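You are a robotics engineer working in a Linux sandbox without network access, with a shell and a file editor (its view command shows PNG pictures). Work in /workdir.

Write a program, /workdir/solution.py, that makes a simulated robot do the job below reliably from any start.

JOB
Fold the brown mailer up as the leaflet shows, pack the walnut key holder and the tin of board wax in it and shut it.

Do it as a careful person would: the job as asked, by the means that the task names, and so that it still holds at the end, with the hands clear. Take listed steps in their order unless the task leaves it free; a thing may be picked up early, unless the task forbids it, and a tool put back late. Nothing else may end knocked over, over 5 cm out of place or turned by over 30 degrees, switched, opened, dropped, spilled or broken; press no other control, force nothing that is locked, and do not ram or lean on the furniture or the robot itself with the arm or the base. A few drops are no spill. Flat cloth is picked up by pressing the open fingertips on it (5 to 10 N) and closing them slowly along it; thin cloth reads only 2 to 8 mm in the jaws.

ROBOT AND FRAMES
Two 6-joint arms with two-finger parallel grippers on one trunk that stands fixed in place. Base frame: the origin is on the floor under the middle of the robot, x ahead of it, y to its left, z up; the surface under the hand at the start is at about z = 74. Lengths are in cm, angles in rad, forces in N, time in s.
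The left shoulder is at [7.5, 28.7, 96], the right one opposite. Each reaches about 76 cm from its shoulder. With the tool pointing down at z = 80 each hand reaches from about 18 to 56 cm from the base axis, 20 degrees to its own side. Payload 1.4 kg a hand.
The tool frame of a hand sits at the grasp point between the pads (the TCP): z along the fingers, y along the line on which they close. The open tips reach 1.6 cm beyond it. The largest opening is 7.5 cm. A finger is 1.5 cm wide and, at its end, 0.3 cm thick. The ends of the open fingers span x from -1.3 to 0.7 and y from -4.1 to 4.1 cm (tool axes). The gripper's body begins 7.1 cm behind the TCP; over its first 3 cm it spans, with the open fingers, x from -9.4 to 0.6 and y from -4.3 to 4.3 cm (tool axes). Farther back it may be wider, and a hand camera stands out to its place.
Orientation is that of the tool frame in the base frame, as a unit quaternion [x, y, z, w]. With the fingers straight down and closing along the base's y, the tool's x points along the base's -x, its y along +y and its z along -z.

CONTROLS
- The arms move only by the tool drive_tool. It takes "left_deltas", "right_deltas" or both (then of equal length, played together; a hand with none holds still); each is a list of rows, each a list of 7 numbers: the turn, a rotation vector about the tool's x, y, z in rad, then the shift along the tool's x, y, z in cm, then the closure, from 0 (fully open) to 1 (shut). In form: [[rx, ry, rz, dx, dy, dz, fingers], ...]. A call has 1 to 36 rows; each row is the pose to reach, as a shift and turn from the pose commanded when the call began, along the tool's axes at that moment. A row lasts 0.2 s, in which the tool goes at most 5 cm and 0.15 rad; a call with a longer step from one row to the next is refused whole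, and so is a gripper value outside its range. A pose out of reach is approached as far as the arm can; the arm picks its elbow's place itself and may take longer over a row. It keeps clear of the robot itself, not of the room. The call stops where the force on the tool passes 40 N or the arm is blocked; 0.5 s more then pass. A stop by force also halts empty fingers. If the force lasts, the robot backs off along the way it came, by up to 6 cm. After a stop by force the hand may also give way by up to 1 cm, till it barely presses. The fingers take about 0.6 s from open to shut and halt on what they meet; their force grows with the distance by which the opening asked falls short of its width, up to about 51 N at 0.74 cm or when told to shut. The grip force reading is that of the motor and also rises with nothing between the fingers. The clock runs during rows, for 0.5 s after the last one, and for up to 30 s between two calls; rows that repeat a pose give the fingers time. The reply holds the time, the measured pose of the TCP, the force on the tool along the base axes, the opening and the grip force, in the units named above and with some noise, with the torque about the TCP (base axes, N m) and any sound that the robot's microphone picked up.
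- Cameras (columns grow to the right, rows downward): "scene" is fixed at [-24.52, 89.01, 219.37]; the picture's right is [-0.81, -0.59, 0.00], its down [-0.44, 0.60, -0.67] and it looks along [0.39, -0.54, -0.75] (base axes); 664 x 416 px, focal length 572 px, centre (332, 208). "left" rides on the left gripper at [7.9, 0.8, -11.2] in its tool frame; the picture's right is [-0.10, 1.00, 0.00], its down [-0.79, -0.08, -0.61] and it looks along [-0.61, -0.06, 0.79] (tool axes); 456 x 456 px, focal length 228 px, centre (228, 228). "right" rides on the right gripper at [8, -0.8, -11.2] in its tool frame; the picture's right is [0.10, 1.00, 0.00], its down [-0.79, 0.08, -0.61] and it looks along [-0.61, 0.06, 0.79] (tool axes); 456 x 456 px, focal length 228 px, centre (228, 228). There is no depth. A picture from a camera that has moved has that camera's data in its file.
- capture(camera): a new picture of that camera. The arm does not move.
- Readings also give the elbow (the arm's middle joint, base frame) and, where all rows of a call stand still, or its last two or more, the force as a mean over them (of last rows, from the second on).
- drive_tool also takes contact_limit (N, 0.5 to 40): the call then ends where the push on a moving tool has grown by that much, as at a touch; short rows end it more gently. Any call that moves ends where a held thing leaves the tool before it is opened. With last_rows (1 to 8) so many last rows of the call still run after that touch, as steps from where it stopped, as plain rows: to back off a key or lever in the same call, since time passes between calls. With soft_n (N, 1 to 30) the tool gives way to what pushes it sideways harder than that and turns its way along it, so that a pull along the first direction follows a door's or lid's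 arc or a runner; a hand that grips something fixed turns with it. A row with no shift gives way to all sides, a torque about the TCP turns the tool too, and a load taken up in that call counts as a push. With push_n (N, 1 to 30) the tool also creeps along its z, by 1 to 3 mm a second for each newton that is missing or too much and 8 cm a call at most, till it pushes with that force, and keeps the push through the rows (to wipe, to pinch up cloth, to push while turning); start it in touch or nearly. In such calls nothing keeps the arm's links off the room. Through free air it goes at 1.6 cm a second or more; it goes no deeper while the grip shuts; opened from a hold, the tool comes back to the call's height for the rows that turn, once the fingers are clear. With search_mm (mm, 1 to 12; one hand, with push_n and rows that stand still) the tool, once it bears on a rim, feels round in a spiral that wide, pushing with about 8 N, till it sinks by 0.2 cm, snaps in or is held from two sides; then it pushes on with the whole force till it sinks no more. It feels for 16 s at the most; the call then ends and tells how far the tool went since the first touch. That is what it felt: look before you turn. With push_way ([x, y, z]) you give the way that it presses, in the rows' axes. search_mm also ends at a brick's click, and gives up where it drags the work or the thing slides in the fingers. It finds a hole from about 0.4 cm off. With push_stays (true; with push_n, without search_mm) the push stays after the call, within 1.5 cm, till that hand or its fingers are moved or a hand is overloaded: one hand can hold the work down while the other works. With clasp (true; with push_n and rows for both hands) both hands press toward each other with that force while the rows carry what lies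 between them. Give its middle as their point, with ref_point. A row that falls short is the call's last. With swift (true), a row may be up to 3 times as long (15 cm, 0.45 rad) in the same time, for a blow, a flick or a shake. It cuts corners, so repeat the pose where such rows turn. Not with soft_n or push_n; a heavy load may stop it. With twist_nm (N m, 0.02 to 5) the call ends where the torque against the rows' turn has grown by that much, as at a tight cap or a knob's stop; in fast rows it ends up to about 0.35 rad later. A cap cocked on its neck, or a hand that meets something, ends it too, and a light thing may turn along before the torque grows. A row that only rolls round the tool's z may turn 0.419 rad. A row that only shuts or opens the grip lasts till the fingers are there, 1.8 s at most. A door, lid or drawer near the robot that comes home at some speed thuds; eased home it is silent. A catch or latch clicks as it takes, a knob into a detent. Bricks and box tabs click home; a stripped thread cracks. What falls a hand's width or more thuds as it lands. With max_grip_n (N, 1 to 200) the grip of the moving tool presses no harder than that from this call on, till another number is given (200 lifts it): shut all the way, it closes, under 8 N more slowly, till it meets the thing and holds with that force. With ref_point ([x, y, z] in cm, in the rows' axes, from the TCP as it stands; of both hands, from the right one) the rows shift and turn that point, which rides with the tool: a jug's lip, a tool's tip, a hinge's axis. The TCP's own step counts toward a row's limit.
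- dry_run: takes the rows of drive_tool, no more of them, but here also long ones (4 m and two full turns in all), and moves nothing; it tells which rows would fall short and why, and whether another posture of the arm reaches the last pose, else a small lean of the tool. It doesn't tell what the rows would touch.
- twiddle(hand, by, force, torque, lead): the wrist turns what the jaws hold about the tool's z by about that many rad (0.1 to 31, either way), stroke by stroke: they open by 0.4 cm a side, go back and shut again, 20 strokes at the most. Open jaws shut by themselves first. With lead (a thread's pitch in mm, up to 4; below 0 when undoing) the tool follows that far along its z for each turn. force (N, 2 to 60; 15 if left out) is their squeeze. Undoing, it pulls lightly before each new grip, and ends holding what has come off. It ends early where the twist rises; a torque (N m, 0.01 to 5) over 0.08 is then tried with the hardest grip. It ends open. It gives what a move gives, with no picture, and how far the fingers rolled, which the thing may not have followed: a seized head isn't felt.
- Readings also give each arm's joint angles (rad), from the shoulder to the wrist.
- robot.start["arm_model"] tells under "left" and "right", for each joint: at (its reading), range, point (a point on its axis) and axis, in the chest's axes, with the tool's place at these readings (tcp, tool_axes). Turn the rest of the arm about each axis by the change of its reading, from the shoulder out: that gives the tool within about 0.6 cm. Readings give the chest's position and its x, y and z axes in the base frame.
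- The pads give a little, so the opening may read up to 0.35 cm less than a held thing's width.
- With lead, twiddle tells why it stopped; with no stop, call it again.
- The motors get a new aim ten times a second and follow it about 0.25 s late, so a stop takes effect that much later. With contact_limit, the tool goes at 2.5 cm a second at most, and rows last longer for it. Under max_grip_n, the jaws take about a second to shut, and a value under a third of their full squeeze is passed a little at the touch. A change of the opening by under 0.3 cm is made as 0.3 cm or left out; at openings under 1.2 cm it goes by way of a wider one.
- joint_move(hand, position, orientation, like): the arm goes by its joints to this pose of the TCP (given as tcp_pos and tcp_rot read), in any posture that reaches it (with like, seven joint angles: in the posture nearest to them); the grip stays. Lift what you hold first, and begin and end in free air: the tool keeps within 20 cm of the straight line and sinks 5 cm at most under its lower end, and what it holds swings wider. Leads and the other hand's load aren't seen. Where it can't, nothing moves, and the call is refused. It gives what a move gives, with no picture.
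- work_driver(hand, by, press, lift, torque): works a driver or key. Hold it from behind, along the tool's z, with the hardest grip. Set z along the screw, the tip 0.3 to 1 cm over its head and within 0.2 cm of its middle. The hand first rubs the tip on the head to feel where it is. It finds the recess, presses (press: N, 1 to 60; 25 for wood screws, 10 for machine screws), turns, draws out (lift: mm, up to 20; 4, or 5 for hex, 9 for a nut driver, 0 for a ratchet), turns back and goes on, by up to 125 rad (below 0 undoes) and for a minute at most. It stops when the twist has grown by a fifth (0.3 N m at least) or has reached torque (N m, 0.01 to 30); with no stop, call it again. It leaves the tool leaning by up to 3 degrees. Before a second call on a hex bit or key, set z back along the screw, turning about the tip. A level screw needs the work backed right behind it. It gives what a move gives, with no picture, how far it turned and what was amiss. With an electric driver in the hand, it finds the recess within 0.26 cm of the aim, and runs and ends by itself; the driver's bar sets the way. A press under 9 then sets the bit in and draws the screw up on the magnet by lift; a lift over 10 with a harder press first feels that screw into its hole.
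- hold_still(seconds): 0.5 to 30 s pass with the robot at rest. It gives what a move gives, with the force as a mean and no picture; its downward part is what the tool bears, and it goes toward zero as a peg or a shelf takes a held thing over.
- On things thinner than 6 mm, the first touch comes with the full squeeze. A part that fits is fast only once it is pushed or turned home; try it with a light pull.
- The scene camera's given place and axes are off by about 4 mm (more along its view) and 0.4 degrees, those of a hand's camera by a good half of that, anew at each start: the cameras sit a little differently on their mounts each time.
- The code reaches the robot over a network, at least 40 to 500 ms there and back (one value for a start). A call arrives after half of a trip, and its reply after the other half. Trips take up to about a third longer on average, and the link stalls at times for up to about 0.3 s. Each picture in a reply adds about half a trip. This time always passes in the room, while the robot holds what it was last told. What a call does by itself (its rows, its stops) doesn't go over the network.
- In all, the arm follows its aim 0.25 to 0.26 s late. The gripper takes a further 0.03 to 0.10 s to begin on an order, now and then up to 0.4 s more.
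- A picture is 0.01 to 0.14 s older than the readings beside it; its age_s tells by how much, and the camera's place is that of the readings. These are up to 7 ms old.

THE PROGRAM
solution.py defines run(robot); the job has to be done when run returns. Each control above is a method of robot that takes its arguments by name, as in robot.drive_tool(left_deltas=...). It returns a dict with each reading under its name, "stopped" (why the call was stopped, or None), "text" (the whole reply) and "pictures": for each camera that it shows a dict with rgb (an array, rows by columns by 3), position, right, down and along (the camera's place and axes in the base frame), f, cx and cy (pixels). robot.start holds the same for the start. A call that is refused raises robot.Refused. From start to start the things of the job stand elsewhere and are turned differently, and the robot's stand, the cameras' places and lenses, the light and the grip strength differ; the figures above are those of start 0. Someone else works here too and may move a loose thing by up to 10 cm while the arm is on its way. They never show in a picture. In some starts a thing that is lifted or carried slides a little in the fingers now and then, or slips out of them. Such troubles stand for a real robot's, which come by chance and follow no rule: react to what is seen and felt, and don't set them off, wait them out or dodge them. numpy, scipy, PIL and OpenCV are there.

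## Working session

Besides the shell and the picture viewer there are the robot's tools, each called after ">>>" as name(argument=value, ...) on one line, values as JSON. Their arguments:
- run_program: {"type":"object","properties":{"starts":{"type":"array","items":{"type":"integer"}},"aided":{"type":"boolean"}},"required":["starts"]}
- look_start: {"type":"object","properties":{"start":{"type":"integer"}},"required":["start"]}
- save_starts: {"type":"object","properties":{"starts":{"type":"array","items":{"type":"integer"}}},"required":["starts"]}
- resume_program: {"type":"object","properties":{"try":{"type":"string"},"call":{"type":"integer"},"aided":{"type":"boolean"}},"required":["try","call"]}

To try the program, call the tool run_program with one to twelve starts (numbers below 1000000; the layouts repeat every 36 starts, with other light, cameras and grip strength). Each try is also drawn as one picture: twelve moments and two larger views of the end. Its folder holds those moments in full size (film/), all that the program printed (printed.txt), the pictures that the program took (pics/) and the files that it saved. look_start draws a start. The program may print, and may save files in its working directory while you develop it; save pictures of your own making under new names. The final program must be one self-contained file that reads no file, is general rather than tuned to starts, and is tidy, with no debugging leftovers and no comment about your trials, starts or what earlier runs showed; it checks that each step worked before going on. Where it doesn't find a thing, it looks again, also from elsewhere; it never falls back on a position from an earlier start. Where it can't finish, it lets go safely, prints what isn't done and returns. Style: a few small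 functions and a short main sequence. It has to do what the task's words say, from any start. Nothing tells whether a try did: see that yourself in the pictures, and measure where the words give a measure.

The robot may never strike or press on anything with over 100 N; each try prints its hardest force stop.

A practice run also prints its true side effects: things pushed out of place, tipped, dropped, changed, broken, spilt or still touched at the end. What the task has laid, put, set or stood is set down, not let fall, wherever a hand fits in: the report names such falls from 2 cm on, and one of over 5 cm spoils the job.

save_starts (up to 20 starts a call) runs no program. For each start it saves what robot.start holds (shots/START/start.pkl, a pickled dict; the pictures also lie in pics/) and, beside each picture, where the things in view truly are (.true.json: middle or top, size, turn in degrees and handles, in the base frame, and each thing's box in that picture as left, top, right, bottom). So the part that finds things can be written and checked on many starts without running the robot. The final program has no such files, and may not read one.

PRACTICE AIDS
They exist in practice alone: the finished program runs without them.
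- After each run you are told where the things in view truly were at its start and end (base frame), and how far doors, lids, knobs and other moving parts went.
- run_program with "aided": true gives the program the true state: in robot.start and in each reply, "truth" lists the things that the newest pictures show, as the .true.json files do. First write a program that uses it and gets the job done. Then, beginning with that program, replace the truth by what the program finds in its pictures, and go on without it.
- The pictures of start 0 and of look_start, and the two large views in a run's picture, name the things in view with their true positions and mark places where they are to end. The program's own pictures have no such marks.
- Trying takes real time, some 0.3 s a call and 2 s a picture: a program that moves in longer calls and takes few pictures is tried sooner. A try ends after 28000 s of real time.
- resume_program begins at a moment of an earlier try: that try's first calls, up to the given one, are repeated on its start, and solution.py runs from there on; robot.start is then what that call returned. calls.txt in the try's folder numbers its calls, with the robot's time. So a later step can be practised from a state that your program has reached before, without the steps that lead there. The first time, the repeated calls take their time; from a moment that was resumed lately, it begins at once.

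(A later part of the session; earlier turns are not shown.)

```bash
cd /workdir; ls; ls src dev exp; wc -l src/*.py dev/*.py exp/*.py; cat mk.sh
```

```text
__pycache__
dev
exp
mk.sh
pics
runs
shots
solution.py
src
start0
view
dev:
an1.py
an2.py
an3.py
dbg.py
geo.py
griprect.py
kin.py
ld.py
leaf.py
lib0.py
lib1.py
m_013.pkl
m_025_start27.pkl
m_025_start4.pkl
mont.py
mp.py
rect.py
summ.py
t1.pkl
t1.py
t2.py
t3.py
t4.py
t5.py
t6.py
t7.py
t8.py
t9.py

exp:
e1.py
e2.py
e3.py

src:
a_base.py
b_model.py
c_vision.py
d_arm.py
e_cell.py
   41 src/a_base.py
   94 src/b_model.py
  126 src/c_vision.py
  158 src/d_arm.py
  116 src/e_cell.py
   13 dev/an1.py
   26 dev/an2.py
   16 dev/an3.py
   38 dev/dbg.py
   16 dev/geo.py
   19 dev/griprect.py
   28 dev/kin.py
   32 dev/ld.py
    4 dev/leaf.py
   65 dev/lib0.py
   53 dev/lib1.py
   10 dev/mont.py
   23 dev/mp.py
   26 dev/rect.py
    8 dev/summ.py
   15 dev/t1.py
   28 dev/t2.py
   20 dev/t3.py
   18 dev/t4.py
   10 dev/t5.py
   44 dev/t6.py
   13 dev/t7.py
   14 dev/t8.py
   19 dev/t9.py
   33 exp/e1.py
   25 exp/e2.py
   25 exp/e3.py
 1176 total
#!/bin/bash
cd /workdir; cat src/[a-y]_*.py dev/dbg.py "$@" > solution.py; python3 -m py_compile solution.py
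```

```bash
cd /workdir; cat src/a_base.py src/b_model.py src/c_vision.py
```

```text
import cv2
import numpy as np
from scipy.spatial.transform import Rotation

TABLE = 74.0
CARD = 0.3
UP = np.array([0.0, 0.0, 1.0])


def vec(*v):
    return np.array(v, float)


def unit(v):
    v = np.asarray(v, float)
    return v / np.linalg.norm(v)


def skew(a):
    return np.array([[0, -a[2], a[1]], [a[2], 0, -a[0]], [-a[1], a[0], 0]])


def rot(rotvec):
    return cv2.Rodrigues(np.asarray(rotvec, float))[0]


def rotvec(matrix):
    return Rotation.from_matrix(matrix).as_rotvec()


def turn(axis, degrees):
    return rot(unit(axis) * np.radians(degrees))


def axes(z, x):
    """The orientation with this z axis and an x axis as near to x as can be."""
    z = unit(z)
    x = unit(np.asarray(x, float) - z * np.dot(x, z))
    return np.column_stack([x, np.cross(z, x), z])


# The mailer, laid flat: u to the right, v toward the lid, from the middle of its floor.
def both_sides(half):
    return half + [(-u, v) for u, v in half[::-1]]


def flat_panels():
    """name: (parent, a point of the crease, the way from the crease into the panel, outline)"""
    notch = [(np.sin(a), -12.2 + np.cos(a)) for a in np.radians([15, 45, 70, 90])]
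    panels = {
        'floor': (None, None, None, both_sides([(9.82, -5.9), (9.82, 5.9)])),
        'front': ('floor', (0, -5.9), (0, -1), both_sides(notch + [(9.48, -12.2), (9.48, -5.9)])),
        'back': ('floor', (0, 5.9), (0, 1), both_sides([(9.48, 5.9), (9.48, 12.19)])),
        'lid': ('back', (0, 12.19), (0, 1), both_sides([(8.68, 12.19), (8.68, 23.64)])),
        'tuck': ('lid', (0, 23.64), (0, 1), both_sides([(8.33, 23.64), (8.33, 27.4), (7.65, 28.7), (6.3, 29.25)])),
    }
    ear = [(9.48, 6.25), (14.6, 6.25), (15.0, 6.65), (15.0, 10.45), (12.5, 11.77), (9.48, 12.0)]
    tabs = [(22.9, -4), (23.15, -4), (23.15, -2), (22.9, -2), (22.9, 2), (23.15, 2), (23.15, 4), (22.9, 4)]
    sided = {
        'front ear': ('front', 9.48, [(u, -v) for u, v in ear]),
        'back ear': ('back', 9.48, ear),
        'outer': ('floor', 9.82, [(9.82, -6.03), (16.13, -6.03), (16.13, 6.03), (9.82, 6.03)]),
        'top': ('outer', 16.13, [(16.13, -5.6), (16.8, -5.6), (16.8, 5.6), (16.13, 5.6)]),
        'inner': ('top', 16.8, [(16.8, -5.6), (22.9, -5.35)] + tabs + [(22.9, 5.35), (16.8, 5.6)]),
        'wing': ('lid', 8.68, [(8.68, 12.35), (10.6, 13.1), (12.6, 14.85), (14.15, 17.2), (14.15, 20.95), (8.68, 22.95)]),
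    }
    for side in (1, -1):
        for name, (parent, crease, outline) in sided.items():
            parent = parent if parent in panels else (parent, side)
            panels[name, side] = (parent, (side * crease, 0), (side, 0), [(side * u, v) for u, v in outline])
    return panels


PANELS = flat_panels()
NAMES = list(PANELS)
SLOTS = [[(s * u, c + v) for u, v in ((8.97, -1.2), (8.97, 1.2), (9.33, 1.2), (9.33, -1.2))] for s in (1, -1) for c in (3, -3)]
GRID, GRID_CORNER = 20, vec(-25, -14)


def panel_map():
    grid = np.full((45 * GRID, 50 * GRID), -1, np.int32)
    for index, outline in [(i, p[3]) for i, p in enumerate(PANELS.values())] + [(-1, s) for s in SLOTS]:
        cv2.fillPoly(grid, [np.int32((outline - GRID_CORNER) * GRID * 16)], index, shift=4)
    return grid


PANEL_MAP = panel_map()


def panel_at(flat):
    cell = np.clip(np.round((flat[..., :2] - GRID_CORNER) * GRID), 0, vec(*PANEL_MAP.shape[::-1]) - 1).astype(int)
    return PANEL_MAP[cell[..., 1], cell[..., 0]]


def edge_samples(step=0.4):
    """Points along all panels' outlines: panel, flat place, outward normal, and whether on a crease."""
    rows = []
    for index, outline in [(i, p[3]) for i, p in enumerate(PANELS.values())] + [(0, s) for s in SLOTS]:
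        for a, b in zip(np.array(outline), np.roll(outline, -1, 0)):
            count = int(np.linalg.norm(b - a) / step)
            for k in range(count):
                point, normal = a + (b - a) * (k + 0.5) / count, unit(b - a)[::-1] * (1, -1)
                if panel_at(point + 0.1 * normal) == index:
                    normal = -normal
                beyond = panel_at(point + 0.1 * normal)
                if beyond < index:
                    rows.append((index, *point, 0, *normal, 0, beyond >= 0))
    rows = np.array(rows)
    return rows[:, 0].astype(int), rows[:, 1:4], rows[:, 4:7], rows[:, 7] > 0


EDGE_PANEL, EDGE_POINT, EDGE_NORMAL, EDGE_CREASE = edge_samples()


def panel_poses(angles):
    """Each panel's turn and shift from flat, in the floor's frame, at these crease angles (degrees)."""
    turns, shifts = [np.eye(3)], [np.zeros(3)]
    for (parent, point, way, _), angle in list(zip(PANELS.values(), angles))[1:]:
        i, point, bend = NAMES.index(parent), vec(*point, 0), turn(np.cross(vec(*way, 0), UP), angle)
        turns.append(turns[i] @ bend)
        shifts.append(shifts[i] + turns[i] @ (point - bend @ point))
    return np.array(turns), np.array(shifts)


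def first_hit(poses, eye, rays):
    """The panel that each ray meets first (-1: none), and how many ray lengths away."""
    turns, shifts = poses
    origin = np.einsum('pji,pj->pi', turns, eye - shifts)[:, None]
    way = np.einsum('pji,nj->pni', turns, rays)
    reach = -origin[..., 2] / np.where(np.abs(way[..., 2]) < 1e-9, 1e-9, way[..., 2])
    hit = (panel_at(origin + way * reach[..., None]) == np.arange(len(turns))[:, None]) & (reach > 0)
    reach = np.where(hit, reach, np.inf)
    return np.where(hit.any(0), reach.argmin(0), -1), reach.min(0)


class View:
    """A picture and the pose of the camera that took it."""

    def __init__(self, picture):
        self.rgb = cv2.GaussianBlur(picture['rgb'].astype(np.float32), (0, 0), 0.7)
        self.eye, self.axes = camera_pose(picture)
        self.focal, self.centre = picture['f'], vec(picture['cx'], picture['cy']) - 0.5
        red, green, blue = np.moveaxis(self.rgb, 2, 0)
        chroma = (red - blue) / (red + blue + 8)
        tan = (chroma > 0.16) & (green > 0.7 * red)
        card = np.median(chroma[tan]) if tan.sum() > 500 else 0.28
        table = np.median(chroma[chroma < -0.06]) if (chroma < -0.06).sum() > 500 else card - 0.5
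        self.tan = (chroma - table) / (card - table)
        self.light = np.log(red + green + blue + 12)

    def project(self, points):
        local = (points - self.eye) @ self.axes
        return self.centre + self.focal * local[..., :2] / np.maximum(local[..., 2:], 0.5), local[..., 2]

    def rays(self, pixels):
        return np.concatenate([(pixels - self.centre) / self.focal, np.ones_like(pixels[..., :1])], -1) @ self.axes.T

    @staticmethod
    def sample(image, pixels):
        return cv2.remap(image, pixels.astype(np.float32), None, cv2.INTER_LINEAR, borderValue=(np.nan,) * 3)


def fingertip_pixel(view, guess):
    """The top of the dark finger near this pixel, or None where it doesn't stand out."""
    corner = np.int32(guess) - (12, 10)
    patch = np.exp(cv2.resize(view.light[corner[1]:corner[1] + 28, corner[0]:corner[0] + 25], None, fx=4, fy=4, interpolation=cv2.INTER_CUBIC))
    finger, ground = np.percentile(patch[-24:], 20), np.median(patch[:40])
    rows, columns = np.nonzero(patch < (finger + ground) / 2)
    if ground > 1.4 * finger and rows.min() > 2:
        return corner + (vec(columns[rows < rows.min() + 12].mean(), rows.min()) - 1.5) / 4


def camera_pose(picture):
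    return vec(*picture['position']), Rotation.from_matrix(np.column_stack([picture[k] for k in ('right', 'down', 'along')])).as_matrix()


def carriers():
    """For each panel, which creases carry it."""
    table = np.eye(len(NAMES), dtype=bool)
    for i, name in enumerate(NAMES[1:], 1):
        table[i] |= table[NAMES.index(PANELS[name][0])]
    return table[:, 1:]


CARRIERS = carriers()


class Mailer:
    """Where the mailer's floor is and how far each crease is bent."""

    def __init__(self, x, y, yaw):
        self.place, self.axes, self.angles = vec(x, y, TABLE + CARD / 2), turn(UP, yaw), np.zeros(len(NAMES))

    def at(self, *point):
        return self.place + self.axes @ vec(*point)

    def way(self, *direction):
        return self.axes @ vec(*direction)

    def poses(self):
        turns, shifts = panel_poses(self.angles)
        return self.axes @ turns, self.place + shifts @ self.axes.T

    def shift(self, step):
        self.place, self.axes = self.place + step[:3], rot(step[3:6]) @ self.axes
        self.angles = self.angles + np.degrees(np.r_[0, step[6:]])

    def edges(self, view):
        """The outline points that the view should show: place, pixel, outward pixel normal, panel, card behind."""
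        turns, shifts = poses = self.poses()
        frames = turns[EDGE_PANEL]
        points = np.einsum('nij,nj->ni', frames, EDGE_POINT) + shifts[EDGE_PANEL]
        outward, face = np.einsum('nij,nj->ni', frames, EDGE_NORMAL), frames[:, :, 2]
        sight = points - view.eye
        across = np.cross(sight, np.cross(face, outward))
        across *= np.sign(np.sum(across * outward, 1))[:, None] / np.linalg.norm(across, axis=1)[:, None]
        rim = points + CARD / 2 * face * np.sign(np.sum(across * face, 1))[:, None]
        pixels, depth = view.project(rim)
        along = view.project(rim + 0.01 * np.cross(face, outward))[0] - pixels
        normals = along[:, ::-1] * (1, -1) / (np.linalg.norm(along, axis=1)[:, None] + 1e-12)
        normals *= np.sign(np.sum(normals * (view.project(rim + 0.01 * across)[0] - pixels), 1))[:, None]
        seen = ~EDGE_CREASE & (depth > 3) & (pixels > 4).all(1) & (pixels < vec(*view.tan.shape[::-1]) - 5).all(1)
        keep = np.flatnonzero(seen)
        reach = first_hit(poses, view.eye, sight[keep] - 0.1 * outward[keep])[1]
        keep = keep[reach > 1 - 0.4 / depth[keep]]
        behind = first_hit(poses, view.eye, view.rays(pixels[keep] + 2 * normals[keep]))[0] >= 0
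        return rim[keep], pixels[keep], normals[keep], EDGE_PANEL[keep], behind

    def slopes(self, view, points, normals, panels):
        """How fast the points' pixels move along their normals with the mailer's state, and with the camera's pose."""
        turns, shifts = self.poses()
        local = (points - view.eye) @ view.axes
        grad = np.column_stack([normals, -np.sum(normals * local[:, :2], 1) / local[:, 2]]) * view.focal / local[:, 2:] @ view.axes.T
        creases = list(PANELS.values())[1:]
        hinge = np.einsum('pij,pj->pi', turns[1:], [vec(*c[1], 0) for c in creases]) + shifts[1:]
        axis = np.einsum('pij,pj->pi', turns[1:], [np.cross(vec(*c[2], 0), UP) for c in creases])
        bend = np.einsum('npi,ni->np', np.cross(axis, points[:, None] - hinge), grad) * CARRIERS[panels]
        return np.hstack([grad, np.cross(points - self.place, grad), bend]), -np.hstack([grad, np.cross(points - view.eye, grad)])


def edge_scores(view, pixels, normals, behind, span):
    """How much each offset along the normals looks like the edge of a panel."""
    spots = pixels[:, None] + np.arange(-span - 3, span + 4)[:, None] * normals[:, None]
    tan, light = view.sample(view.tan, spots), view.sample(view.light, spots)
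    inside, outside = tan[:, :-6], np.minimum(tan[:, 6:], tan[:, 5:-1])
    on_table = (tan[:, 2:-4] - tan[:, 4:-2]) * 2.5 * (inside > 0.7) * (outside < 0.33)
    on_card = np.abs(light[:, 2:-4] - light[:, 4:-2]) * 8 * (inside > 0.75) * (tan[:, 6:] > 0.75)
    return np.nan_to_num(np.where(behind[:, None], on_card, on_table)).clip(0)


def best_offsets(scores, spread):
    span = scores.shape[1] // 2
    peak = np.zeros_like(scores)
    peak[:, 1:-1] = np.minimum(scores, 1)[:, 1:-1] * (scores[:, 1:-1] >= np.maximum(scores[:, :-2], scores[:, 2:]))
    best = (peak * np.exp(-0.5 * (np.arange(-span, span + 1) / spread[:, None]) ** 2)).argmax(1).clip(1, 2 * span - 1)
    rows = np.arange(len(best))
    low, mid, high = (scores[rows, best + k] for k in (-1, 0, 1))
    offset = best - span + 0.5 * (low - high) / np.minimum(low - 2 * mid + high, -1e-6)
    return offset, (peak[rows, best] > 0.3) & (np.abs(offset) < 2.5 * spread)
```

```bash
cd /workdir; cat src/d_arm.py src/e_cell.py
```

```text
JOINTS = [0, 1, 3, 4, 5, 6]
STIFFNESS = vec(8000, 8000, 8000, 1000, 1000, 1000)  # N cm per rad, of the motors
GIVE = vec(0.1, 0.06, 0.06, 0.1, 0.1, 0.1)  # how much more each joint yields than its motor reads
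LAG = vec(0.0045, 0.015, 0.009, 0.009, 0.01, 0.008)  # rad by which friction holds each joint back
TIP = vec(0, 0, 1.6)


class Stuck(Exception):
    """A step can't be done."""


class Hand:
    """One arm: its kinematics, what is known of their errors, and the pose it is aimed at."""

    def __init__(self, start, name):
        model, chest = start['arm_model'][name], vec(*start['chest position'])
        self.name, self.side = name, 1 if name == 'right' else -1
        self.zero, self.limits = np.array(model['at'])[JOINTS], np.array(model['range'])[JOINTS]
        self.pivots, self.hinges = np.array(model['point'])[JOINTS] + chest, np.array([unit(model['axis'][j]) for j in JOINTS])
        self.home = model['tcp'] + chest, Rotation.from_matrix(np.array(model['tool_axes']).T).as_matrix()
        self.errors = np.zeros(18)  # joint offsets; shift and turn of the camera on its mount; and of the arm's base
        self.errors[16] = -0.014
        self.read(start)
        eye, camera = camera_pose(start['pictures'][name])
        self.mount = self.read_pose[1].T @ (eye - self.read_pose[0]), self.read_pose[1].T @ camera
        self.sent, self.sent_joints, self.play, self.trim = self.read_pose, self.joints, np.zeros(6), np.zeros(6)
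        self.aim, self.point, self.push, self.gap = self.true_joints(self.joints), TIP, np.zeros(3), 7.5

    def read(self, reply):
        self.read_pose = vec(*reply[self.name + '_tcp_pos']), Rotation.from_quat(reply[self.name + '_tcp_rot']).as_matrix()
        self.joints = self.solve(*self.read_pose, np.array(reply[self.name + '_joint angles'])[JOINTS])[0]
        self.width = reply[self.name + '_grip_width']

    def chain(self, joints):
        """The tool's place and axes, and each joint's place and axis."""
        spin, shift, pivots, hinges = np.eye(3), np.zeros(3), [], []
        for hinge, pivot, angle in zip(self.hinges, self.pivots, joints - self.zero):
            pivots.append(spin @ pivot + shift)
            hinges.append(spin @ hinge)
            bend = rot(hinge * angle)
            spin, shift = spin @ bend, shift + spin @ (pivot - bend @ pivot)
        return spin @ self.home[0] + shift, spin @ self.home[1], np.array(pivots), np.array(hinges)

    def jacobian(self, joints, point=np.zeros(3)):
        place, tool, pivots, hinges = self.chain(joints)
        return np.vstack([np.cross(hinges, place + tool @ point - pivots).T, hinges.T])

    def solve(self, place, tool, joints):
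        """Joint angles for a tool pose, near the given ones, and whether the arm reaches it."""
        for _ in range(30):
            at, facing, pivots, hinges = self.chain(joints)
            error = np.r_[place - at, 20 * cv2.Rodrigues(tool @ facing.T)[0].ravel()]
            if np.abs(error).max() < 0.002:
                return joints, bool(np.all((joints > self.limits[:, 0]) & (joints < self.limits[:, 1])))
            slope = np.vstack([np.cross(hinges, at - pivots).T, 20 * hinges.T])
            step = np.linalg.solve(slope.T @ slope + 0.1 * np.eye(6), slope.T @ error)
            joints = joints + step * min(1, 0.4 / np.abs(step).max())
        return joints, False

    def droop(self, joints):
        """By how much the arm's weight bends its joints beyond the readings."""
        place, tool, pivots, hinges = self.chain(joints)
        weights = [(2, pivots[1:3].mean(0), 13), (3, pivots[2:4].mean(0), 10), (4, pivots[3:5].mean(0), 4.5), (6, place + tool @ vec(-4, 0, -10), 10)]
        torque = sum(-weight * np.cross(hinges, middle - pivots)[:, 2] * (np.arange(6) < count) for count, middle, weight in weights)
        return GIVE * torque / STIFFNESS

    def true_joints(self, joints):
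        return joints + self.errors[:6] + self.droop(joints)

    def placed(self, joints):
        """The tool's true pose at these true joint angles."""
        (place, tool), base = self.chain(joints)[:2], rot(self.errors[15:])
        return self.pivots[1] + self.errors[12:15] + base @ (place - self.pivots[1]), base @ tool

    def reach(self, place, tool, joints):
        """The true joint angles for a true pose of the tool, and whether the arm reaches it."""
        base = rot(-self.errors[15:])
        return self.solve(self.pivots[1] + base @ (place - self.errors[12:15] - self.pivots[1]), base @ tool, joints)

    def actual(self, joints):
        """The true joint angles at these readings, under the present command."""
        return self.true_joints(joints) - GIVE * (self.sent_joints - joints)

    def pose(self, point=None):
        """Where a point of the tool truly is, and the tool's axes."""
        place, tool = self.placed(self.actual(self.joints))
        return place + tool @ (self.point if point is None else point), tool

    def aimed(self, point=None):
        place, tool = self.placed(self.aim)
        return place + tool @ (self.point if point is None else point), tool

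    def force(self):
        """The force with which the tool's point presses, judged by how far the joints lag."""
        slope = self.jacobian(self.joints, self.point)[:3].T / (LAG * STIFFNESS)[:, None]
        return np.linalg.lstsq(slope, (self.sent_joints - self.trim - self.joints) / LAG, rcond=None)[0]

    def camera(self, joints):
        """The camera's true pose at these readings, and how it changes with the errors."""
        joints, offset = self.actual(joints), self.mount[0] + self.errors[6:9]
        place, tool = self.placed(joints)
        eye, by_base = place + tool @ offset, np.eye(6)
        by_base[:3, 3:] = skew(self.pivots[1] - eye)
        return eye, tool @ rot(self.errors[9:12]) @ self.mount[1], np.hstack([self.jacobian(joints, offset), np.kron(np.eye(2), tool), by_base])

    def command(self, joints, push):
        """The joint angles to ask for, so that the arm truly gets to these and presses with this force."""
        self.play = np.clip(self.play + (joints - self.aim) / 0.002, -1, 1)
        self.aim, self.push = joints, push
        torque = self.jacobian(joints, self.point)[:3].T @ push
        return 2 * joints - self.true_joints(joints) + (torque / STIFFNESS + 0.8 * LAG * self.play) * (1 + GIVE) + self.trim

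    def plan(self, steps, speed):
        """Rows of (joint angles, gap) through the steps: dicts with any of at, tool, point, gap, push, rows, joints."""
        rows = []
        for step in steps:
            self.point, self.gap = vec(*step.get('point', self.point)), step.get('gap', self.gap)
            (place, tool), joints, push = self.aimed(), self.aim, self.push
            if 'joints' in step:
                way = [joints + (step['joints'] - joints) * k for k in shares(np.abs(step['joints'] - joints).max() / 0.04 / speed)]
            else:
                shift, spin = step.get('at', place) - place, rotvec(step.get('tool', tool) @ tool.T)
                way = []
                for k in shares(max(np.linalg.norm(shift) / speed, np.linalg.norm(spin) * 25 / speed, step.get('rows', 1))):
                    facing = rot(spin * k) @ tool
                    joints, reached = self.reach(place + shift * k - facing @ self.point, facing, joints)
                    if not reached:
                        raise Stuck(f'the {self.name} hand does not reach {np.round(place + shift * k, 1)} {joints}')
                    way.append(joints)
            more = vec(*step.get('push', (0, 0, 0))) - push
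            rows += [(self.command(q, push + more * k), self.gap) for q, k in zip(way, shares(len(way)))]
        return self.spaced(rows)

    def spaced(self, rows):
        """The rows, with more put between those that are too far apart."""
        spaced, last = [], self.sent_joints
        for joints, gap in rows:
            change = self.jacobian((joints + last) / 2) @ (joints - last)
            parts = shares(max(np.linalg.norm(change[:3]) / 4.4, np.linalg.norm(change[3:]) / 0.13))
            spaced += [(last + (joints - last) * k, gap) for k in parts]
            last = joints
        return spaced

    def deltas(self, rows):
        place, tool = self.sent
        poses = [self.chain(joints)[:2] for joints, _ in rows]
        self.sent, self.sent_joints = poses[-1], rows[-1][0]
        return [np.r_[rotvec(tool.T @ facing), tool.T @ (at - place), np.clip(1 - gap / 7.5, 0, 1)].tolist() for (at, facing), (_, gap) in zip(poses, rows)]

    def forget_aim(self):
        self.sent, self.sent_joints, self.aim, self.push = self.read_pose, self.joints, self.true_joints(self.joints), np.zeros(3)


def shares(count):
    count = max(1, int(np.ceil(count)))
    return np.arange(1, count + 1) / count


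STATE = {'mailer': slice(0, 22), 'left': slice(22, 40), 'right': slice(40, 58), 'scene': slice(58, 64)}
ARM_DOUBT = [0.012, 0.012, 0.012, 0.025, 0.025, 0.06] + [0.25] * 3 + [0.003] * 3 + [0.7, 0.4, 0.2, 0.002, 0.006, 0.002]
PICTURE_DOUBT = vec(0.06, 0.06, 0.06, 0.003, 0.003, 0.003)


class Cell:
    """The robot, and what its pictures have told of the mailer and of its own errors."""

    def __init__(self, robot):
        self.robot = robot
        self.hands = {name: Hand(robot.start, name) for name in ('left', 'right')}
        self.left, self.right = self.hands.values()
        self.scene_errors, self.mailer = np.zeros(6), None
        self.doubt = np.diag(np.r_[np.full(22, 1e-4), ARM_DOUBT, ARM_DOUBT, [0.5] * 3, [0.007] * 3] ** 2)

    def move(self, steps, speed=3.0, **options):
        """Take each hand of the dict through its steps, all at the same time."""
        plans = {hand: hand.plan(way, speed) for hand, way in steps.items()}
        count = max(map(len, plans.values())) + 2
        plans = {hand: rows + rows[-1:] * (count - len(rows)) for hand, rows in plans.items()}
        for first in range(0, count, 36):
            reply = self.robot.drive_tool(**{hand.name + '_deltas': hand.deltas(rows[first:first + 36]) for hand, rows in plans.items()}, **options)
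            for hand in self.hands.values():
                hand.read(reply)
            if reply['stopped'] or 'out of reach' in reply['text']:
                for hand in plans:
                    hand.forget_aim()
                raise Stuck(reply['stopped'] or [line for line in reply['text'].split('\n') if 'out of reach' in line][0])

    def settle(self, hand, rounds=2, near=0.08):
        """Make up for what friction and weight leave between a free hand and its aim."""
        for _ in range(rounds):
            miss = hand.aim - hand.actual(hand.joints)
            if np.linalg.norm(hand.jacobian(hand.aim, hand.point)[:3] @ miss) < near:
                break
            hand.trim = hand.trim + miss
            self.move({hand: [{}]})

    def unsure(self, place=0.0, yaw=0.0, lift=0.0, creases={}):
        """Admit that the mailer may have moved by about so much (cm, degrees)."""
        spread = np.zeros(len(self.doubt))
        spread[:6] = place, place, lift, lift / 8, lift / 8, np.radians(yaw)
        for name, degrees in creases.items():
            spread[5 + NAMES.index(name)] = np.radians(degrees)
        self.doubt += np.diag(spread ** 2)

    def picture(self, camera):
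        """A new view, with a function that gives its camera's true pose by what is known of the errors."""
        view = View(self.robot.capture(camera=camera)['pictures'][camera])
        eye, facing = view.eye, view.axes
        if camera == 'scene':
            view.locate = lambda: (eye + self.scene_errors[:3], rot(self.scene_errors[3:]) @ facing, np.eye(6))
        else:
            hand = self.hands[camera]
            tool = facing @ hand.mount[1].T
            joints = hand.solve(eye - tool @ hand.mount[0], tool, hand.joints)[0]
            view.locate = lambda: hand.camera(joints)
        view.camera, (view.eye, view.axes, _) = camera, view.locate()
        return view

    def correct(self, step):
        self.mailer.shift(step[STATE['mailer']])
        self.scene_errors += step[STATE['scene']]
        for name, hand in self.hands.items():
            hand.errors = hand.errors + step[STATE[name]]

    def fit(self, views, rounds=(30, 20, 12, 8, 5, 3, 2, 2)):
        """Correct the mailer and the cameras, within their doubts, till its outline lies on the views' edges."""
        size = len(self.doubt)
        doubt = np.diag(np.r_[np.zeros(size), np.tile(PICTURE_DOUBT ** 2, len(views))])
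        doubt[:size, :size] = self.doubt
        prior, moved = np.linalg.inv(doubt), np.zeros(len(doubt))
        for limit in rounds:
            slopes, offsets = [np.zeros((0, len(doubt)))], [[]]
            for view, own in zip(views, np.arange(size, len(doubt)).reshape(-1, 6)):
                eye, facing, by_errors = view.locate()
                view.eye, view.axes = eye + moved[own[:3]], rot(moved[own[3:]]) @ facing
                points, pixels, normals, panels, behind = self.mailer.edges(view)
                if len(points):
                    rows = np.zeros((len(points), len(doubt)))
                    rows[:, STATE['mailer']], rows[:, own] = self.mailer.slopes(view, points, normals, panels)
                    rows[:, STATE[view.camera]] = rows[:, own] @ by_errors
                    spread = np.clip(1.5 * np.sqrt(np.sum(rows @ doubt * rows, 1)), 2, limit)
                    offset, found = best_offsets(edge_scores(view, pixels, normals, behind, 2 * limit), spread)
                    slopes.append(rows[found])
                    offsets.append(offset[found])
            slopes, offsets, step = np.vstack(slopes), np.concatenate(offsets), np.zeros(len(doubt))
            for scale in np.geomspace(limit, max(limit / 6, 0.6), 6):
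                weighted = slopes.T * (0.15 / scale ** 2 / (1 + ((offsets - slopes @ step) / scale) ** 2) ** 2)
                step = np.linalg.solve(weighted @ slopes + prior, weighted @ offsets - prior @ moved)
            self.correct(step)
            moved += step
        self.doubt = np.linalg.inv(weighted @ slopes + prior)[:size, :size]
        return np.sum(np.abs(offsets - slopes @ step) < 1.2)

    def find_fingertips(self, view):
        """Learn how a hand's camera sits on its mount from where it shows the open fingertips."""
        hand = self.hands[view.camera]
        for side in (1, -1):
            sight = vec(0.52, side * (hand.width / 2 + 0.23), 1.57) - hand.mount[0] - hand.errors[6:9]
            facing = rot(hand.errors[9:12]) @ hand.mount[1]
            x, y, depth = sight @ facing
            guess = view.centre + view.focal * vec(x, y) / depth
            seen = fingertip_pixel(view, guess)
            grad, slope = view.focal / depth * vec((1, 0, -x / depth), (0, 1, -y / depth)) @ facing.T, np.zeros((2, len(self.doubt)))
            slope[:, STATE[hand.name]][:, 6:12] = np.hstack([-grad, grad @ skew(sight)])
            sureness = np.linalg.inv(slope @ self.doubt @ slope.T + 0.6 * np.eye(2))
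            if seen is not None and (seen - guess) @ sureness @ (seen - guess) < 12:
                gain = self.doubt @ slope.T @ sureness
                self.correct(gain @ (seen - guess))
                self.doubt -= gain @ slope @ self.doubt

    def look(self, *cameras):
        return self.fit([self.picture(camera) for camera in cameras])
```

```bash
cd /workdir; cat dev/dbg.py dev/ld.py dev/mp.py exp/e1.py exp/e3.py
```

```text
import pickle
np.set_printoptions(precision=2, suppress=True, linewidth=200)
DOWN=axes([0,0,-1],[-1,0,0])
class Log:
    def __init__(s,robot): s.r=robot; s.start=robot.start; s.Refused=robot.Refused; s.L=[('start',{},robot.start)]; s.T={}; s.take(robot.start)
    def take(s,r):
        for t in r.get('truth',[]): s.T[t['name']]=t
    def __getattr__(s,n):
        def f(**k):
            r=getattr(s.r,n)(**k); s.L.append((n,k,r))
            if n=='capture': s.take(r)
            return r
        return f
    def note(s,*a): s.L.append(('note',a,None))
    def save(s): pickle.dump(s.L,open('log.pkl','wb'))
def tname(n):
    if n=='floor': return 'brown mailer'
    if isinstance(n,str): return 'brown mailer '+dict(front='front wall',back='back wall',lid='lid',tuck='tuck flap')[n]
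    return 'brown mailer '+('right ' if n[1]>0 else 'left ')+{'outer':'outer wall','top':'wall top','inner':'inner wall','wing':'lid wing'}.get(n[0],n[0])
def short(n): return n if isinstance(n,str) else ('R' if n[1]>0 else 'L')+''.join(w[0] for w in n[0].split())
def true_angles(T): return np.array([0]+[T.get(tname(n),{}).get('now',0) for n in NAMES[1:]])
def true_mailer(T):
    t=T['brown mailer']; m=Mailer(*t['centre'][:2],t['yaw']); m.angles=true_angles(T); return m
def angs(a): return ' '.join(f'{short(n)}={x:.0f}' for n,x in zip(NAMES,a) if abs(x)>1)
def yaw_of(m): return np.degrees(np.arctan2(m.axes[1,0],m.axes[0,0]))
def report(c,tag,h=None):
    m=c.mailer; T=c.robot.T; t=T['brown mailer']
    s=f"{tag}: est {m.place[:2]} {yaw_of(m):.1f} true {t['centre']} {t['yaw']} {angs(true_angles(T))}"
    if h: s+=f" | tip {m.axes.T@(h.pose()[0]-m.place)} F {(m.axes.T@h.force()).round(1)} w {h.width}"
    print(s)
def calibrate(c):
    m=c.mailer; c.unsure(1,2); x,y=m.at(0,3,0)[:2]
    for k,(dx,dy,z,yaw,lean) in enumerate([(0,20,94,0,20),(-3,14,86,50,25),(4,16,88,-45,30),(-8,18,84,0,10)]):
        c.move({h:[dict(at=vec(38+dx,np.clip(y,-6,6)-h.side*dy,z),tool=turn((0,1,0),-lean)@turn((h.side,0,0),lean*.6)@turn(UP,h.side*yaw)@DOWN)] for h in c.hands.values()})
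        V=[c.picture(n) for n in c.hands]
        for v in V: c.find_fingertips(v)
        c.fit(V)
    print('cal',*[np.degrees(h.errors[:6]) for h in c.hands.values()],*[h.errors[6:9] for h in c.hands.values()])
import glob,pickle,sys,time
for f in sorted(glob.glob('/workdir/src/[a-y]_*.py')): exec(compile(open(f).read(),f,'exec'))
np.set_printoptions(precision=2,suppress=True,linewidth=200)
def draw(m,view,sc=1):
    im=cv2.resize(view.rgb[:,:,::-1].clip(0,255).astype(np.uint8),None,fx=sc,fy=sc,interpolation=cv2.INTER_CUBIC)
    _,px,n,pan,beh=m.edges(view)
    for p,b in zip(px,beh): cv2.circle(im,tuple(np.int32((p+.5)*sc*16-8)),12,(0,255,0) if b else (0,0,255),-1,cv2.LINE_AA,4)
    return im
def sheet(ims,cols,out='/workdir/view/a.png'):
    h=max(i.shape[0] for i in ims);w=max(i.shape[1] for i in ims)
    ims=[cv2.copyMakeBorder(i,0,h-i.shape[0],0,w-i.shape[1],0) for i in ims]
    while len(ims)%cols: ims.append(ims[0]*0)
    cv2.imwrite(out,np.vstack([np.hstack(ims[i:i+cols]) for i in range(0,len(ims),cols)]))
exec(open('/workdir/dev/dbg.py').read())
def load(run): return pickle.load(open(sorted(glob.glob(f'/workdir/runs/{run}*'))[-1]+'/log.pkl','rb'))
class Replay:
    """feeds the logged readings and commands into a Cell; yields at captures"""
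    def __init__(s,L): s.L=L; s.start=L[0][2]; s.Refused=Exception; s.cur=None; s.T={t['name']:t for t in s.start.get('truth',[])}
    def capture(s,camera): return s.cur
    def walk(s,c):
        for i,(n,k,r) in enumerate(s.L[1:],1):
            if n=='drive_tool':
                for h,hd in c.hands.items():
                    if h+'_deltas' in k:
                        p,R=hd.sent; q=hd.sent_joints
                        for row in np.array(k[h+'_deltas']): P=(p+R@row[3:6],R@rot(row[:3])); q=hd.solve(*P,q)[0]
                        hd.sent=P; hd.sent_joints=q
                    hd.read(r)
            if n=='capture':
                s.cur=r
                for t in r.get('truth',[]): s.T[t['name']]=t
                yield i,k['camera']
import sys,glob,cv2,numpy as np,os
# usage: mp.py run pattern cols scale [from to]
def montage(fs,cols,sc,out='view/a.png',gam=1.0,crop=None):
    ims=[]
    for f in fs:
        im=cv2.imread(f)
        if crop: im=im[crop[1]:crop[3],crop[0]:crop[2]]
        im=(255*(im/255.)**gam).astype(np.uint8)
        im=cv2.resize(im,None,fx=sc,fy=sc,interpolation=cv2.INTER_CUBIC if sc>1 else cv2.INTER_AREA)
        cv2.putText(im,os.path.basename(f)[:-4],(3,14),0,.5,(0,255,255),1); ims.append(im)
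    h=max(i.shape[0] for i in ims);w=max(i.shape[1] for i in ims)
    ims=[cv2.copyMakeBorder(i,0,h-i.shape[0],0,w-i.shape[1],0) for i in ims]
    while len(ims)%cols: ims.append(ims[0]*0)
    cv2.imwrite(out,np.vstack([np.hstack(ims[i:i+cols]) for i in range(0,len(ims),cols)]))
if __name__=='__main__':
    import argparse
    a=argparse.ArgumentParser();a.add_argument('run');a.add_argument('pat');a.add_argument('-c',type=int,default=4);a.add_argument('-s',type=float,default=1);a.add_argument('-g',type=float,default=1);a.add_argument('-r',default=':');a.add_argument('-k',default=None);a.add_argument('-o',default='view/a.png');a.add_argument('-n',default=None)
    a=a.parse_args()
    d=sorted(glob.glob(f'runs/{a.run}*'))[-1]
    fs=sorted(glob.glob(f'{d}/pics/*{a.pat}*.png')) if '/' not in a.pat else sorted(glob.glob(f'{d}/{a.pat}*.png'))
    if a.n: lo,hi=map(int,a.n.split(':')); fs=[f for f in fs if lo<=int(os.path.basename(f).split('_')[0])<=hi]
    fs=eval('fs['+a.r+']')
    montage(fs,a.c,a.s,a.o,a.g,[int(x) for x in a.k.split(',')] if a.k else None); print(len(fs))
def run(robot):
    robot=Log(robot)
    try: go(robot)
    finally: robot.save()
def go(robot):
    c=Cell(robot); m=c.mailer=true_mailer(robot.T)
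    calibrate(c); report(c,'cal')
    H=c.left
    def look(tag,h=H,u=.3):
        v=c.picture(h.name); m.angles=true_angles(robot.T); c.unsure(u,u*3); c.fit([v]); report(c,tag,h)
    c.move({c.right:[dict(at=vec(36,-30,90),tool=DOWN)]})
    R=axes(m.way(0,.035,-1),m.way(-1,0,0)); s=np.sign(R[:,1]@m.way(0,1,0)); u=4
    c.move({H:[dict(at=m.at(u,-5.15,6),tool=R,point=(0,s*3.75,1.6))]}); look('above',u=0)
    c.move({H:[dict(at=m.at(u,-5.15,1.5))]},1.5); look('above',u=0)
    c.move({H:[dict(at=m.at(u,-5.15,.6))]},.5); c.settle(H); look('settled',u=0)
    P=(0,0,-17); mid=(0,s*2.2,1.6)
    c.move({H:[dict(at=m.at(u,-5.15,.15)),dict(point=mid,push=P,rows=5)]},.5); look('down')
    c.move({H:[dict(gap=0,push=P,rows=2)]},max_grip_n=10); look('pinch')
    if H.width<5: return
    c.move({H:[dict(point=(0,s*(H.width/2+.2),1.6),push=P)]})
    for a in (55,):
        c.move({H:[dict(tool=turn(m.way(-1,0,0),a)@R,push=P)]},3); look(f'up{a}')
    p=H.aimed()[0]
    c.move({H:[dict(gap=7.5,point=(0,s*3.75,1.6),at=p+[0,0,.5],rows=4)]}); look('open')
    c.move({H:[dict(at=p+m.way(0,6,4))]}); look('away')
    c.move({H:[dict(at=m.at(0,3,4),tool=axes(m.way(0,-.7,-1),m.way(-1,0,0)),point=TIP,gap=0)]}); look('away')
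    c.move({H:[dict(at=m.at(0,3,.15)),dict(push=(0,0,-8),rows=3)]},1); look('hold')
    G=c.right; R=axes(m.way(0,1.2,-1),m.way(-1,0,0))
    c.move({G:[dict(at=m.at(u,-15,8),tool=R,gap=0),dict(at=m.at(u,-15,.5))]}); look('b',G)
    for v in (-9,-7,-6,-5,-4,-3,-2,-1):
        c.move({G:[dict(at=m.at(u,v,min(3,.5+(v+9)*.8)))]},.7); look(f'v{v}',G)
        c.move({G:[dict(at=m.at(u,v-5,1))]},1); look('  rel',G)
    robot.hold_still(seconds=30); look('30s',G)
def run(robot):
    robot=Log(robot)
    try: go(robot)
    finally: robot.save()
def go(robot):
    c=Cell(robot); m=c.mailer=true_mailer(robot.T)
    calibrate(c); H=c.left
    def look(u=.3):
        v=c.picture(H.name); m.angles=true_angles(robot.T); c.unsure(u,u*3); c.fit([v]); return m.angles[1]
    def st():
        s=np.sign(H.pose()[1][:,1]@m.way(0,1,0)); f=lambda y:(m.axes.T@(H.pose(vec(0,s*y,1.6))[0]-m.place))[1:]
        return f'{f(-H.width/2)}{f(H.width/2)} w{H.width} g{robot.L[-2][2].get("left_grip_force")}'
    c.move({c.right:[dict(at=vec(36,-30,90),tool=DOWN)]})
    for N,G,split,tilt,sp in [(14,8,2.2,.035,1),(17,10,2.2,.035,3),(17,10,2.2,.035,1),(10,10,1,.035,1),(10,14,1,.035,2),(6,10,0,.035,1),(20,14,1,.035,3),(14,10,1,.07,1),(14,10,1,0,1)]:
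        R=axes(m.way(0,tilt,-1),m.way(-1,0,0)); s=np.sign(R[:,1]@m.way(0,1,0)); u=4
        c.move({H:[dict(at=m.at(u,-5.15,3),tool=R,point=(0,s*3.75,1.6),gap=7.5,rows=5)]},max_grip_n=200); look()
        c.move({H:[dict(at=m.at(u,-5.15,.6))]},1); c.settle(H)
        P=(0,0,-N); mid=(0,s*split,1.6)
        c.move({H:[dict(at=m.at(u,-5.15,.15)),dict(point=mid,push=P,rows=5)]},.5); look(); a=st()
        c.move({H:[dict(gap=0,push=P,rows=2)]},max_grip_n=G); look(); b=st()
        c.move({H:[dict(point=(0,s*(H.width/2+.2),1.6),push=(0,0,-max(N,14)),rows=4)]}); a0=look(); d=st()
        c.move({H:[dict(tool=turn(m.way(-1,0,0),13)@R,push=(0,0,-max(N,14)))]},sp); a1=look(); e=st()
        robot.hold_still(seconds=5); a2=look()
        print(N,G,split,tilt,sp,'->',a0,a1,a2,'\n  ',a,'|',b,'|',d,'|',e)
        c.move({H:[dict(gap=7.5,rows=4),dict(at=H.aimed()[0]+[0,0,2])]},max_grip_n=200); H.trim[:]=0
```

View /workdir/start0/pics/000_scene.png

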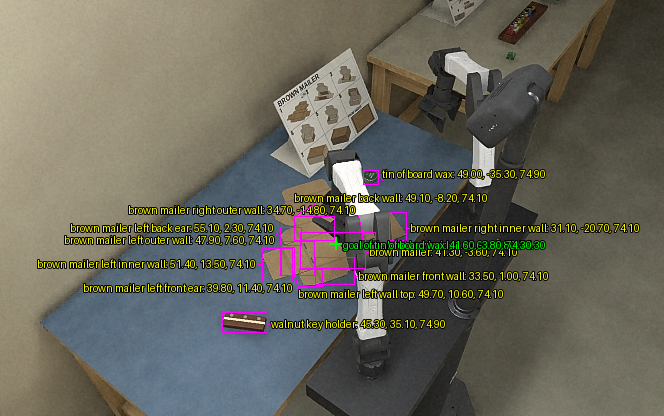

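```bash
cd /workdir; ls view runs; cat runs/028_start27/printed.txt | tail -40; cat shots/0/*.true.json | head -c 3500
```

```text
runs:
002_start1
004_start15
005_start15
006_start28
007_start15
008_start15
009_start15
010_start9
011_start9
012_start9
013_start9
014_start9
015_start9
016_start15
017_start15
018_start9
019_start9
020_start27
021_start27
022_start27
023_start27
024_start27
025_start27
025_start4
026_start27
027_start27
028_start27

view:
a.png
m0.png
m1.png
m2.png
cal [ 0.52  0.38  0.9   1.97  2.23 -1.15] [ 0.73  0.04  0.21 -0.27  0.28 -0.31] [ 0.08 -0.1  -0.04] [-0.17 -0.    0.19]
14 8 2.2 0.035 1 -> -8.837789994024623e-07 0.09999234253732027 -5.667795140667762e-07 
   [-12.49  -0.43][-5.01 -0.15] w7.48 g0.0 | [-12.18  -0.41][-5.13 -0.14] w7.06 g7.5 | [-12.18  -0.39][-5.12 -0.12] w7.06 g7.4 | [-10.59   0.78][-5.59 -0.07] w5.07 g0.0
17 10 2.2 0.035 3 -> 0.09999942052443697 -9.66277176946463e-06 9.064437748043677e-07 
   [-12.68  -0.44][-5.21 -0.16] w7.48 g0.1 | [-12.17  -0.43][-5.29 -0.15] w6.89 g9.0 | [-12.17  -0.41][-5.29 -0.14] w6.89 g8.2 | [-10.89   0.78][-5.8  -0.05] w5.15 g0.1
17 10 2.2 0.035 1 -> 0.09999815699776046 13.299997927166903 13.399996963467741 
   [-12.84  -0.37][-5.36 -0.13] w7.48 g0.1 | [-12.16  -0.42][-5.45 -0.13] w6.72 g12.4 | [-12.16  -0.39][-5.48 -0.11] w6.69 g12.2 | [-12.05   1.08][-5.51 -0.07] w6.64 g8.9
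10 10 1 0.035 1 -> 0.2999959839912125 11.999998761932407 12.099993121674046 
   [-12.64  -0.34][-5.15 -0.07] w7.5 g0.1 | [-12.16  -0.33][-5.75 -0.08] w6.41 g6.7 | [-12.2   -0.34][-5.8  -0.09] w6.41 g6.5 | [-12.08   0.99][-6.04 -0.06] w6.13 g7.3
10 14 1 0.035 2 -> 0.29999886514475743 0.09999186738856065 2.3611132862643813e-06 
   [-12.67  -0.38][-5.17 -0.1 ] w7.5 g0.0 | [-12.17  -0.31][-5.46 -0.04] w6.72 g10.6 | [-12.18  -0.35][-5.47 -0.1 ] w6.72 g10.5 | [-9.45  0.56][-5.94 -0.04] w3.56 g0.0
6 10 0 0.035 1 -> -4.436401643808519e-06 3.8525134381811505e-06 4.426359806844466e-07 
   [-12.61  -0.35][-5.12 -0.07] w7.5 g0.1 | [-12.1   -0.11][-7.56 -0.02] w4.54 g7.8 | [-12.14  -0.22][-7.6  -0.12] w4.54 g8.3 | [-7.91 -0.06][-7.91 -0.06] w0.0 g41.6
20 14 1 0.035 3 -> 0.09999777361457764 12.99999524806656 13.09999482104627 
   [-12.73  -0.4 ][-5.26 -0.11] w7.48 g0.2 | [-12.18  -0.41][-5.39 -0.11] w6.8 g13.2 | [-12.16  -0.4 ][-5.36 -0.12] w6.8 g12.2 | [-12.05   1.03][-5.39 -0.07] w6.75 g10.7
14 10 1 0.07 1 -> 0.19999631877127216 11.399999192357104 11.499997228770694 
   [-12.69  -0.39][-5.23  0.09] w7.48 g0.0 | [-12.2   -0.38][-6.33 -0.12] w5.88 g8.5 | [-12.17  -0.37][-6.55 -0.11] w5.63 g11.1 | [-12.03   0.87][-6.47  0.02] w5.63 g11.1
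14 10 1 0 1 -> 0.09999671639859557 0.2999933915786198 3.7427551717554396e-06 
   [-12.61  -0.29][-5.11 -0.1 ] w7.5 g0.1 | [-12.16  -0.35][-5.16 -0.13] w7.0 g6.7 | [-12.17  -0.33][-5.18 -0.1 ] w7.0 g6.6 | [-10.24   0.84][-5.59 -0.03] w4.73 g0.2cat: 'shots/0/*.true.json': No such file or directory
```

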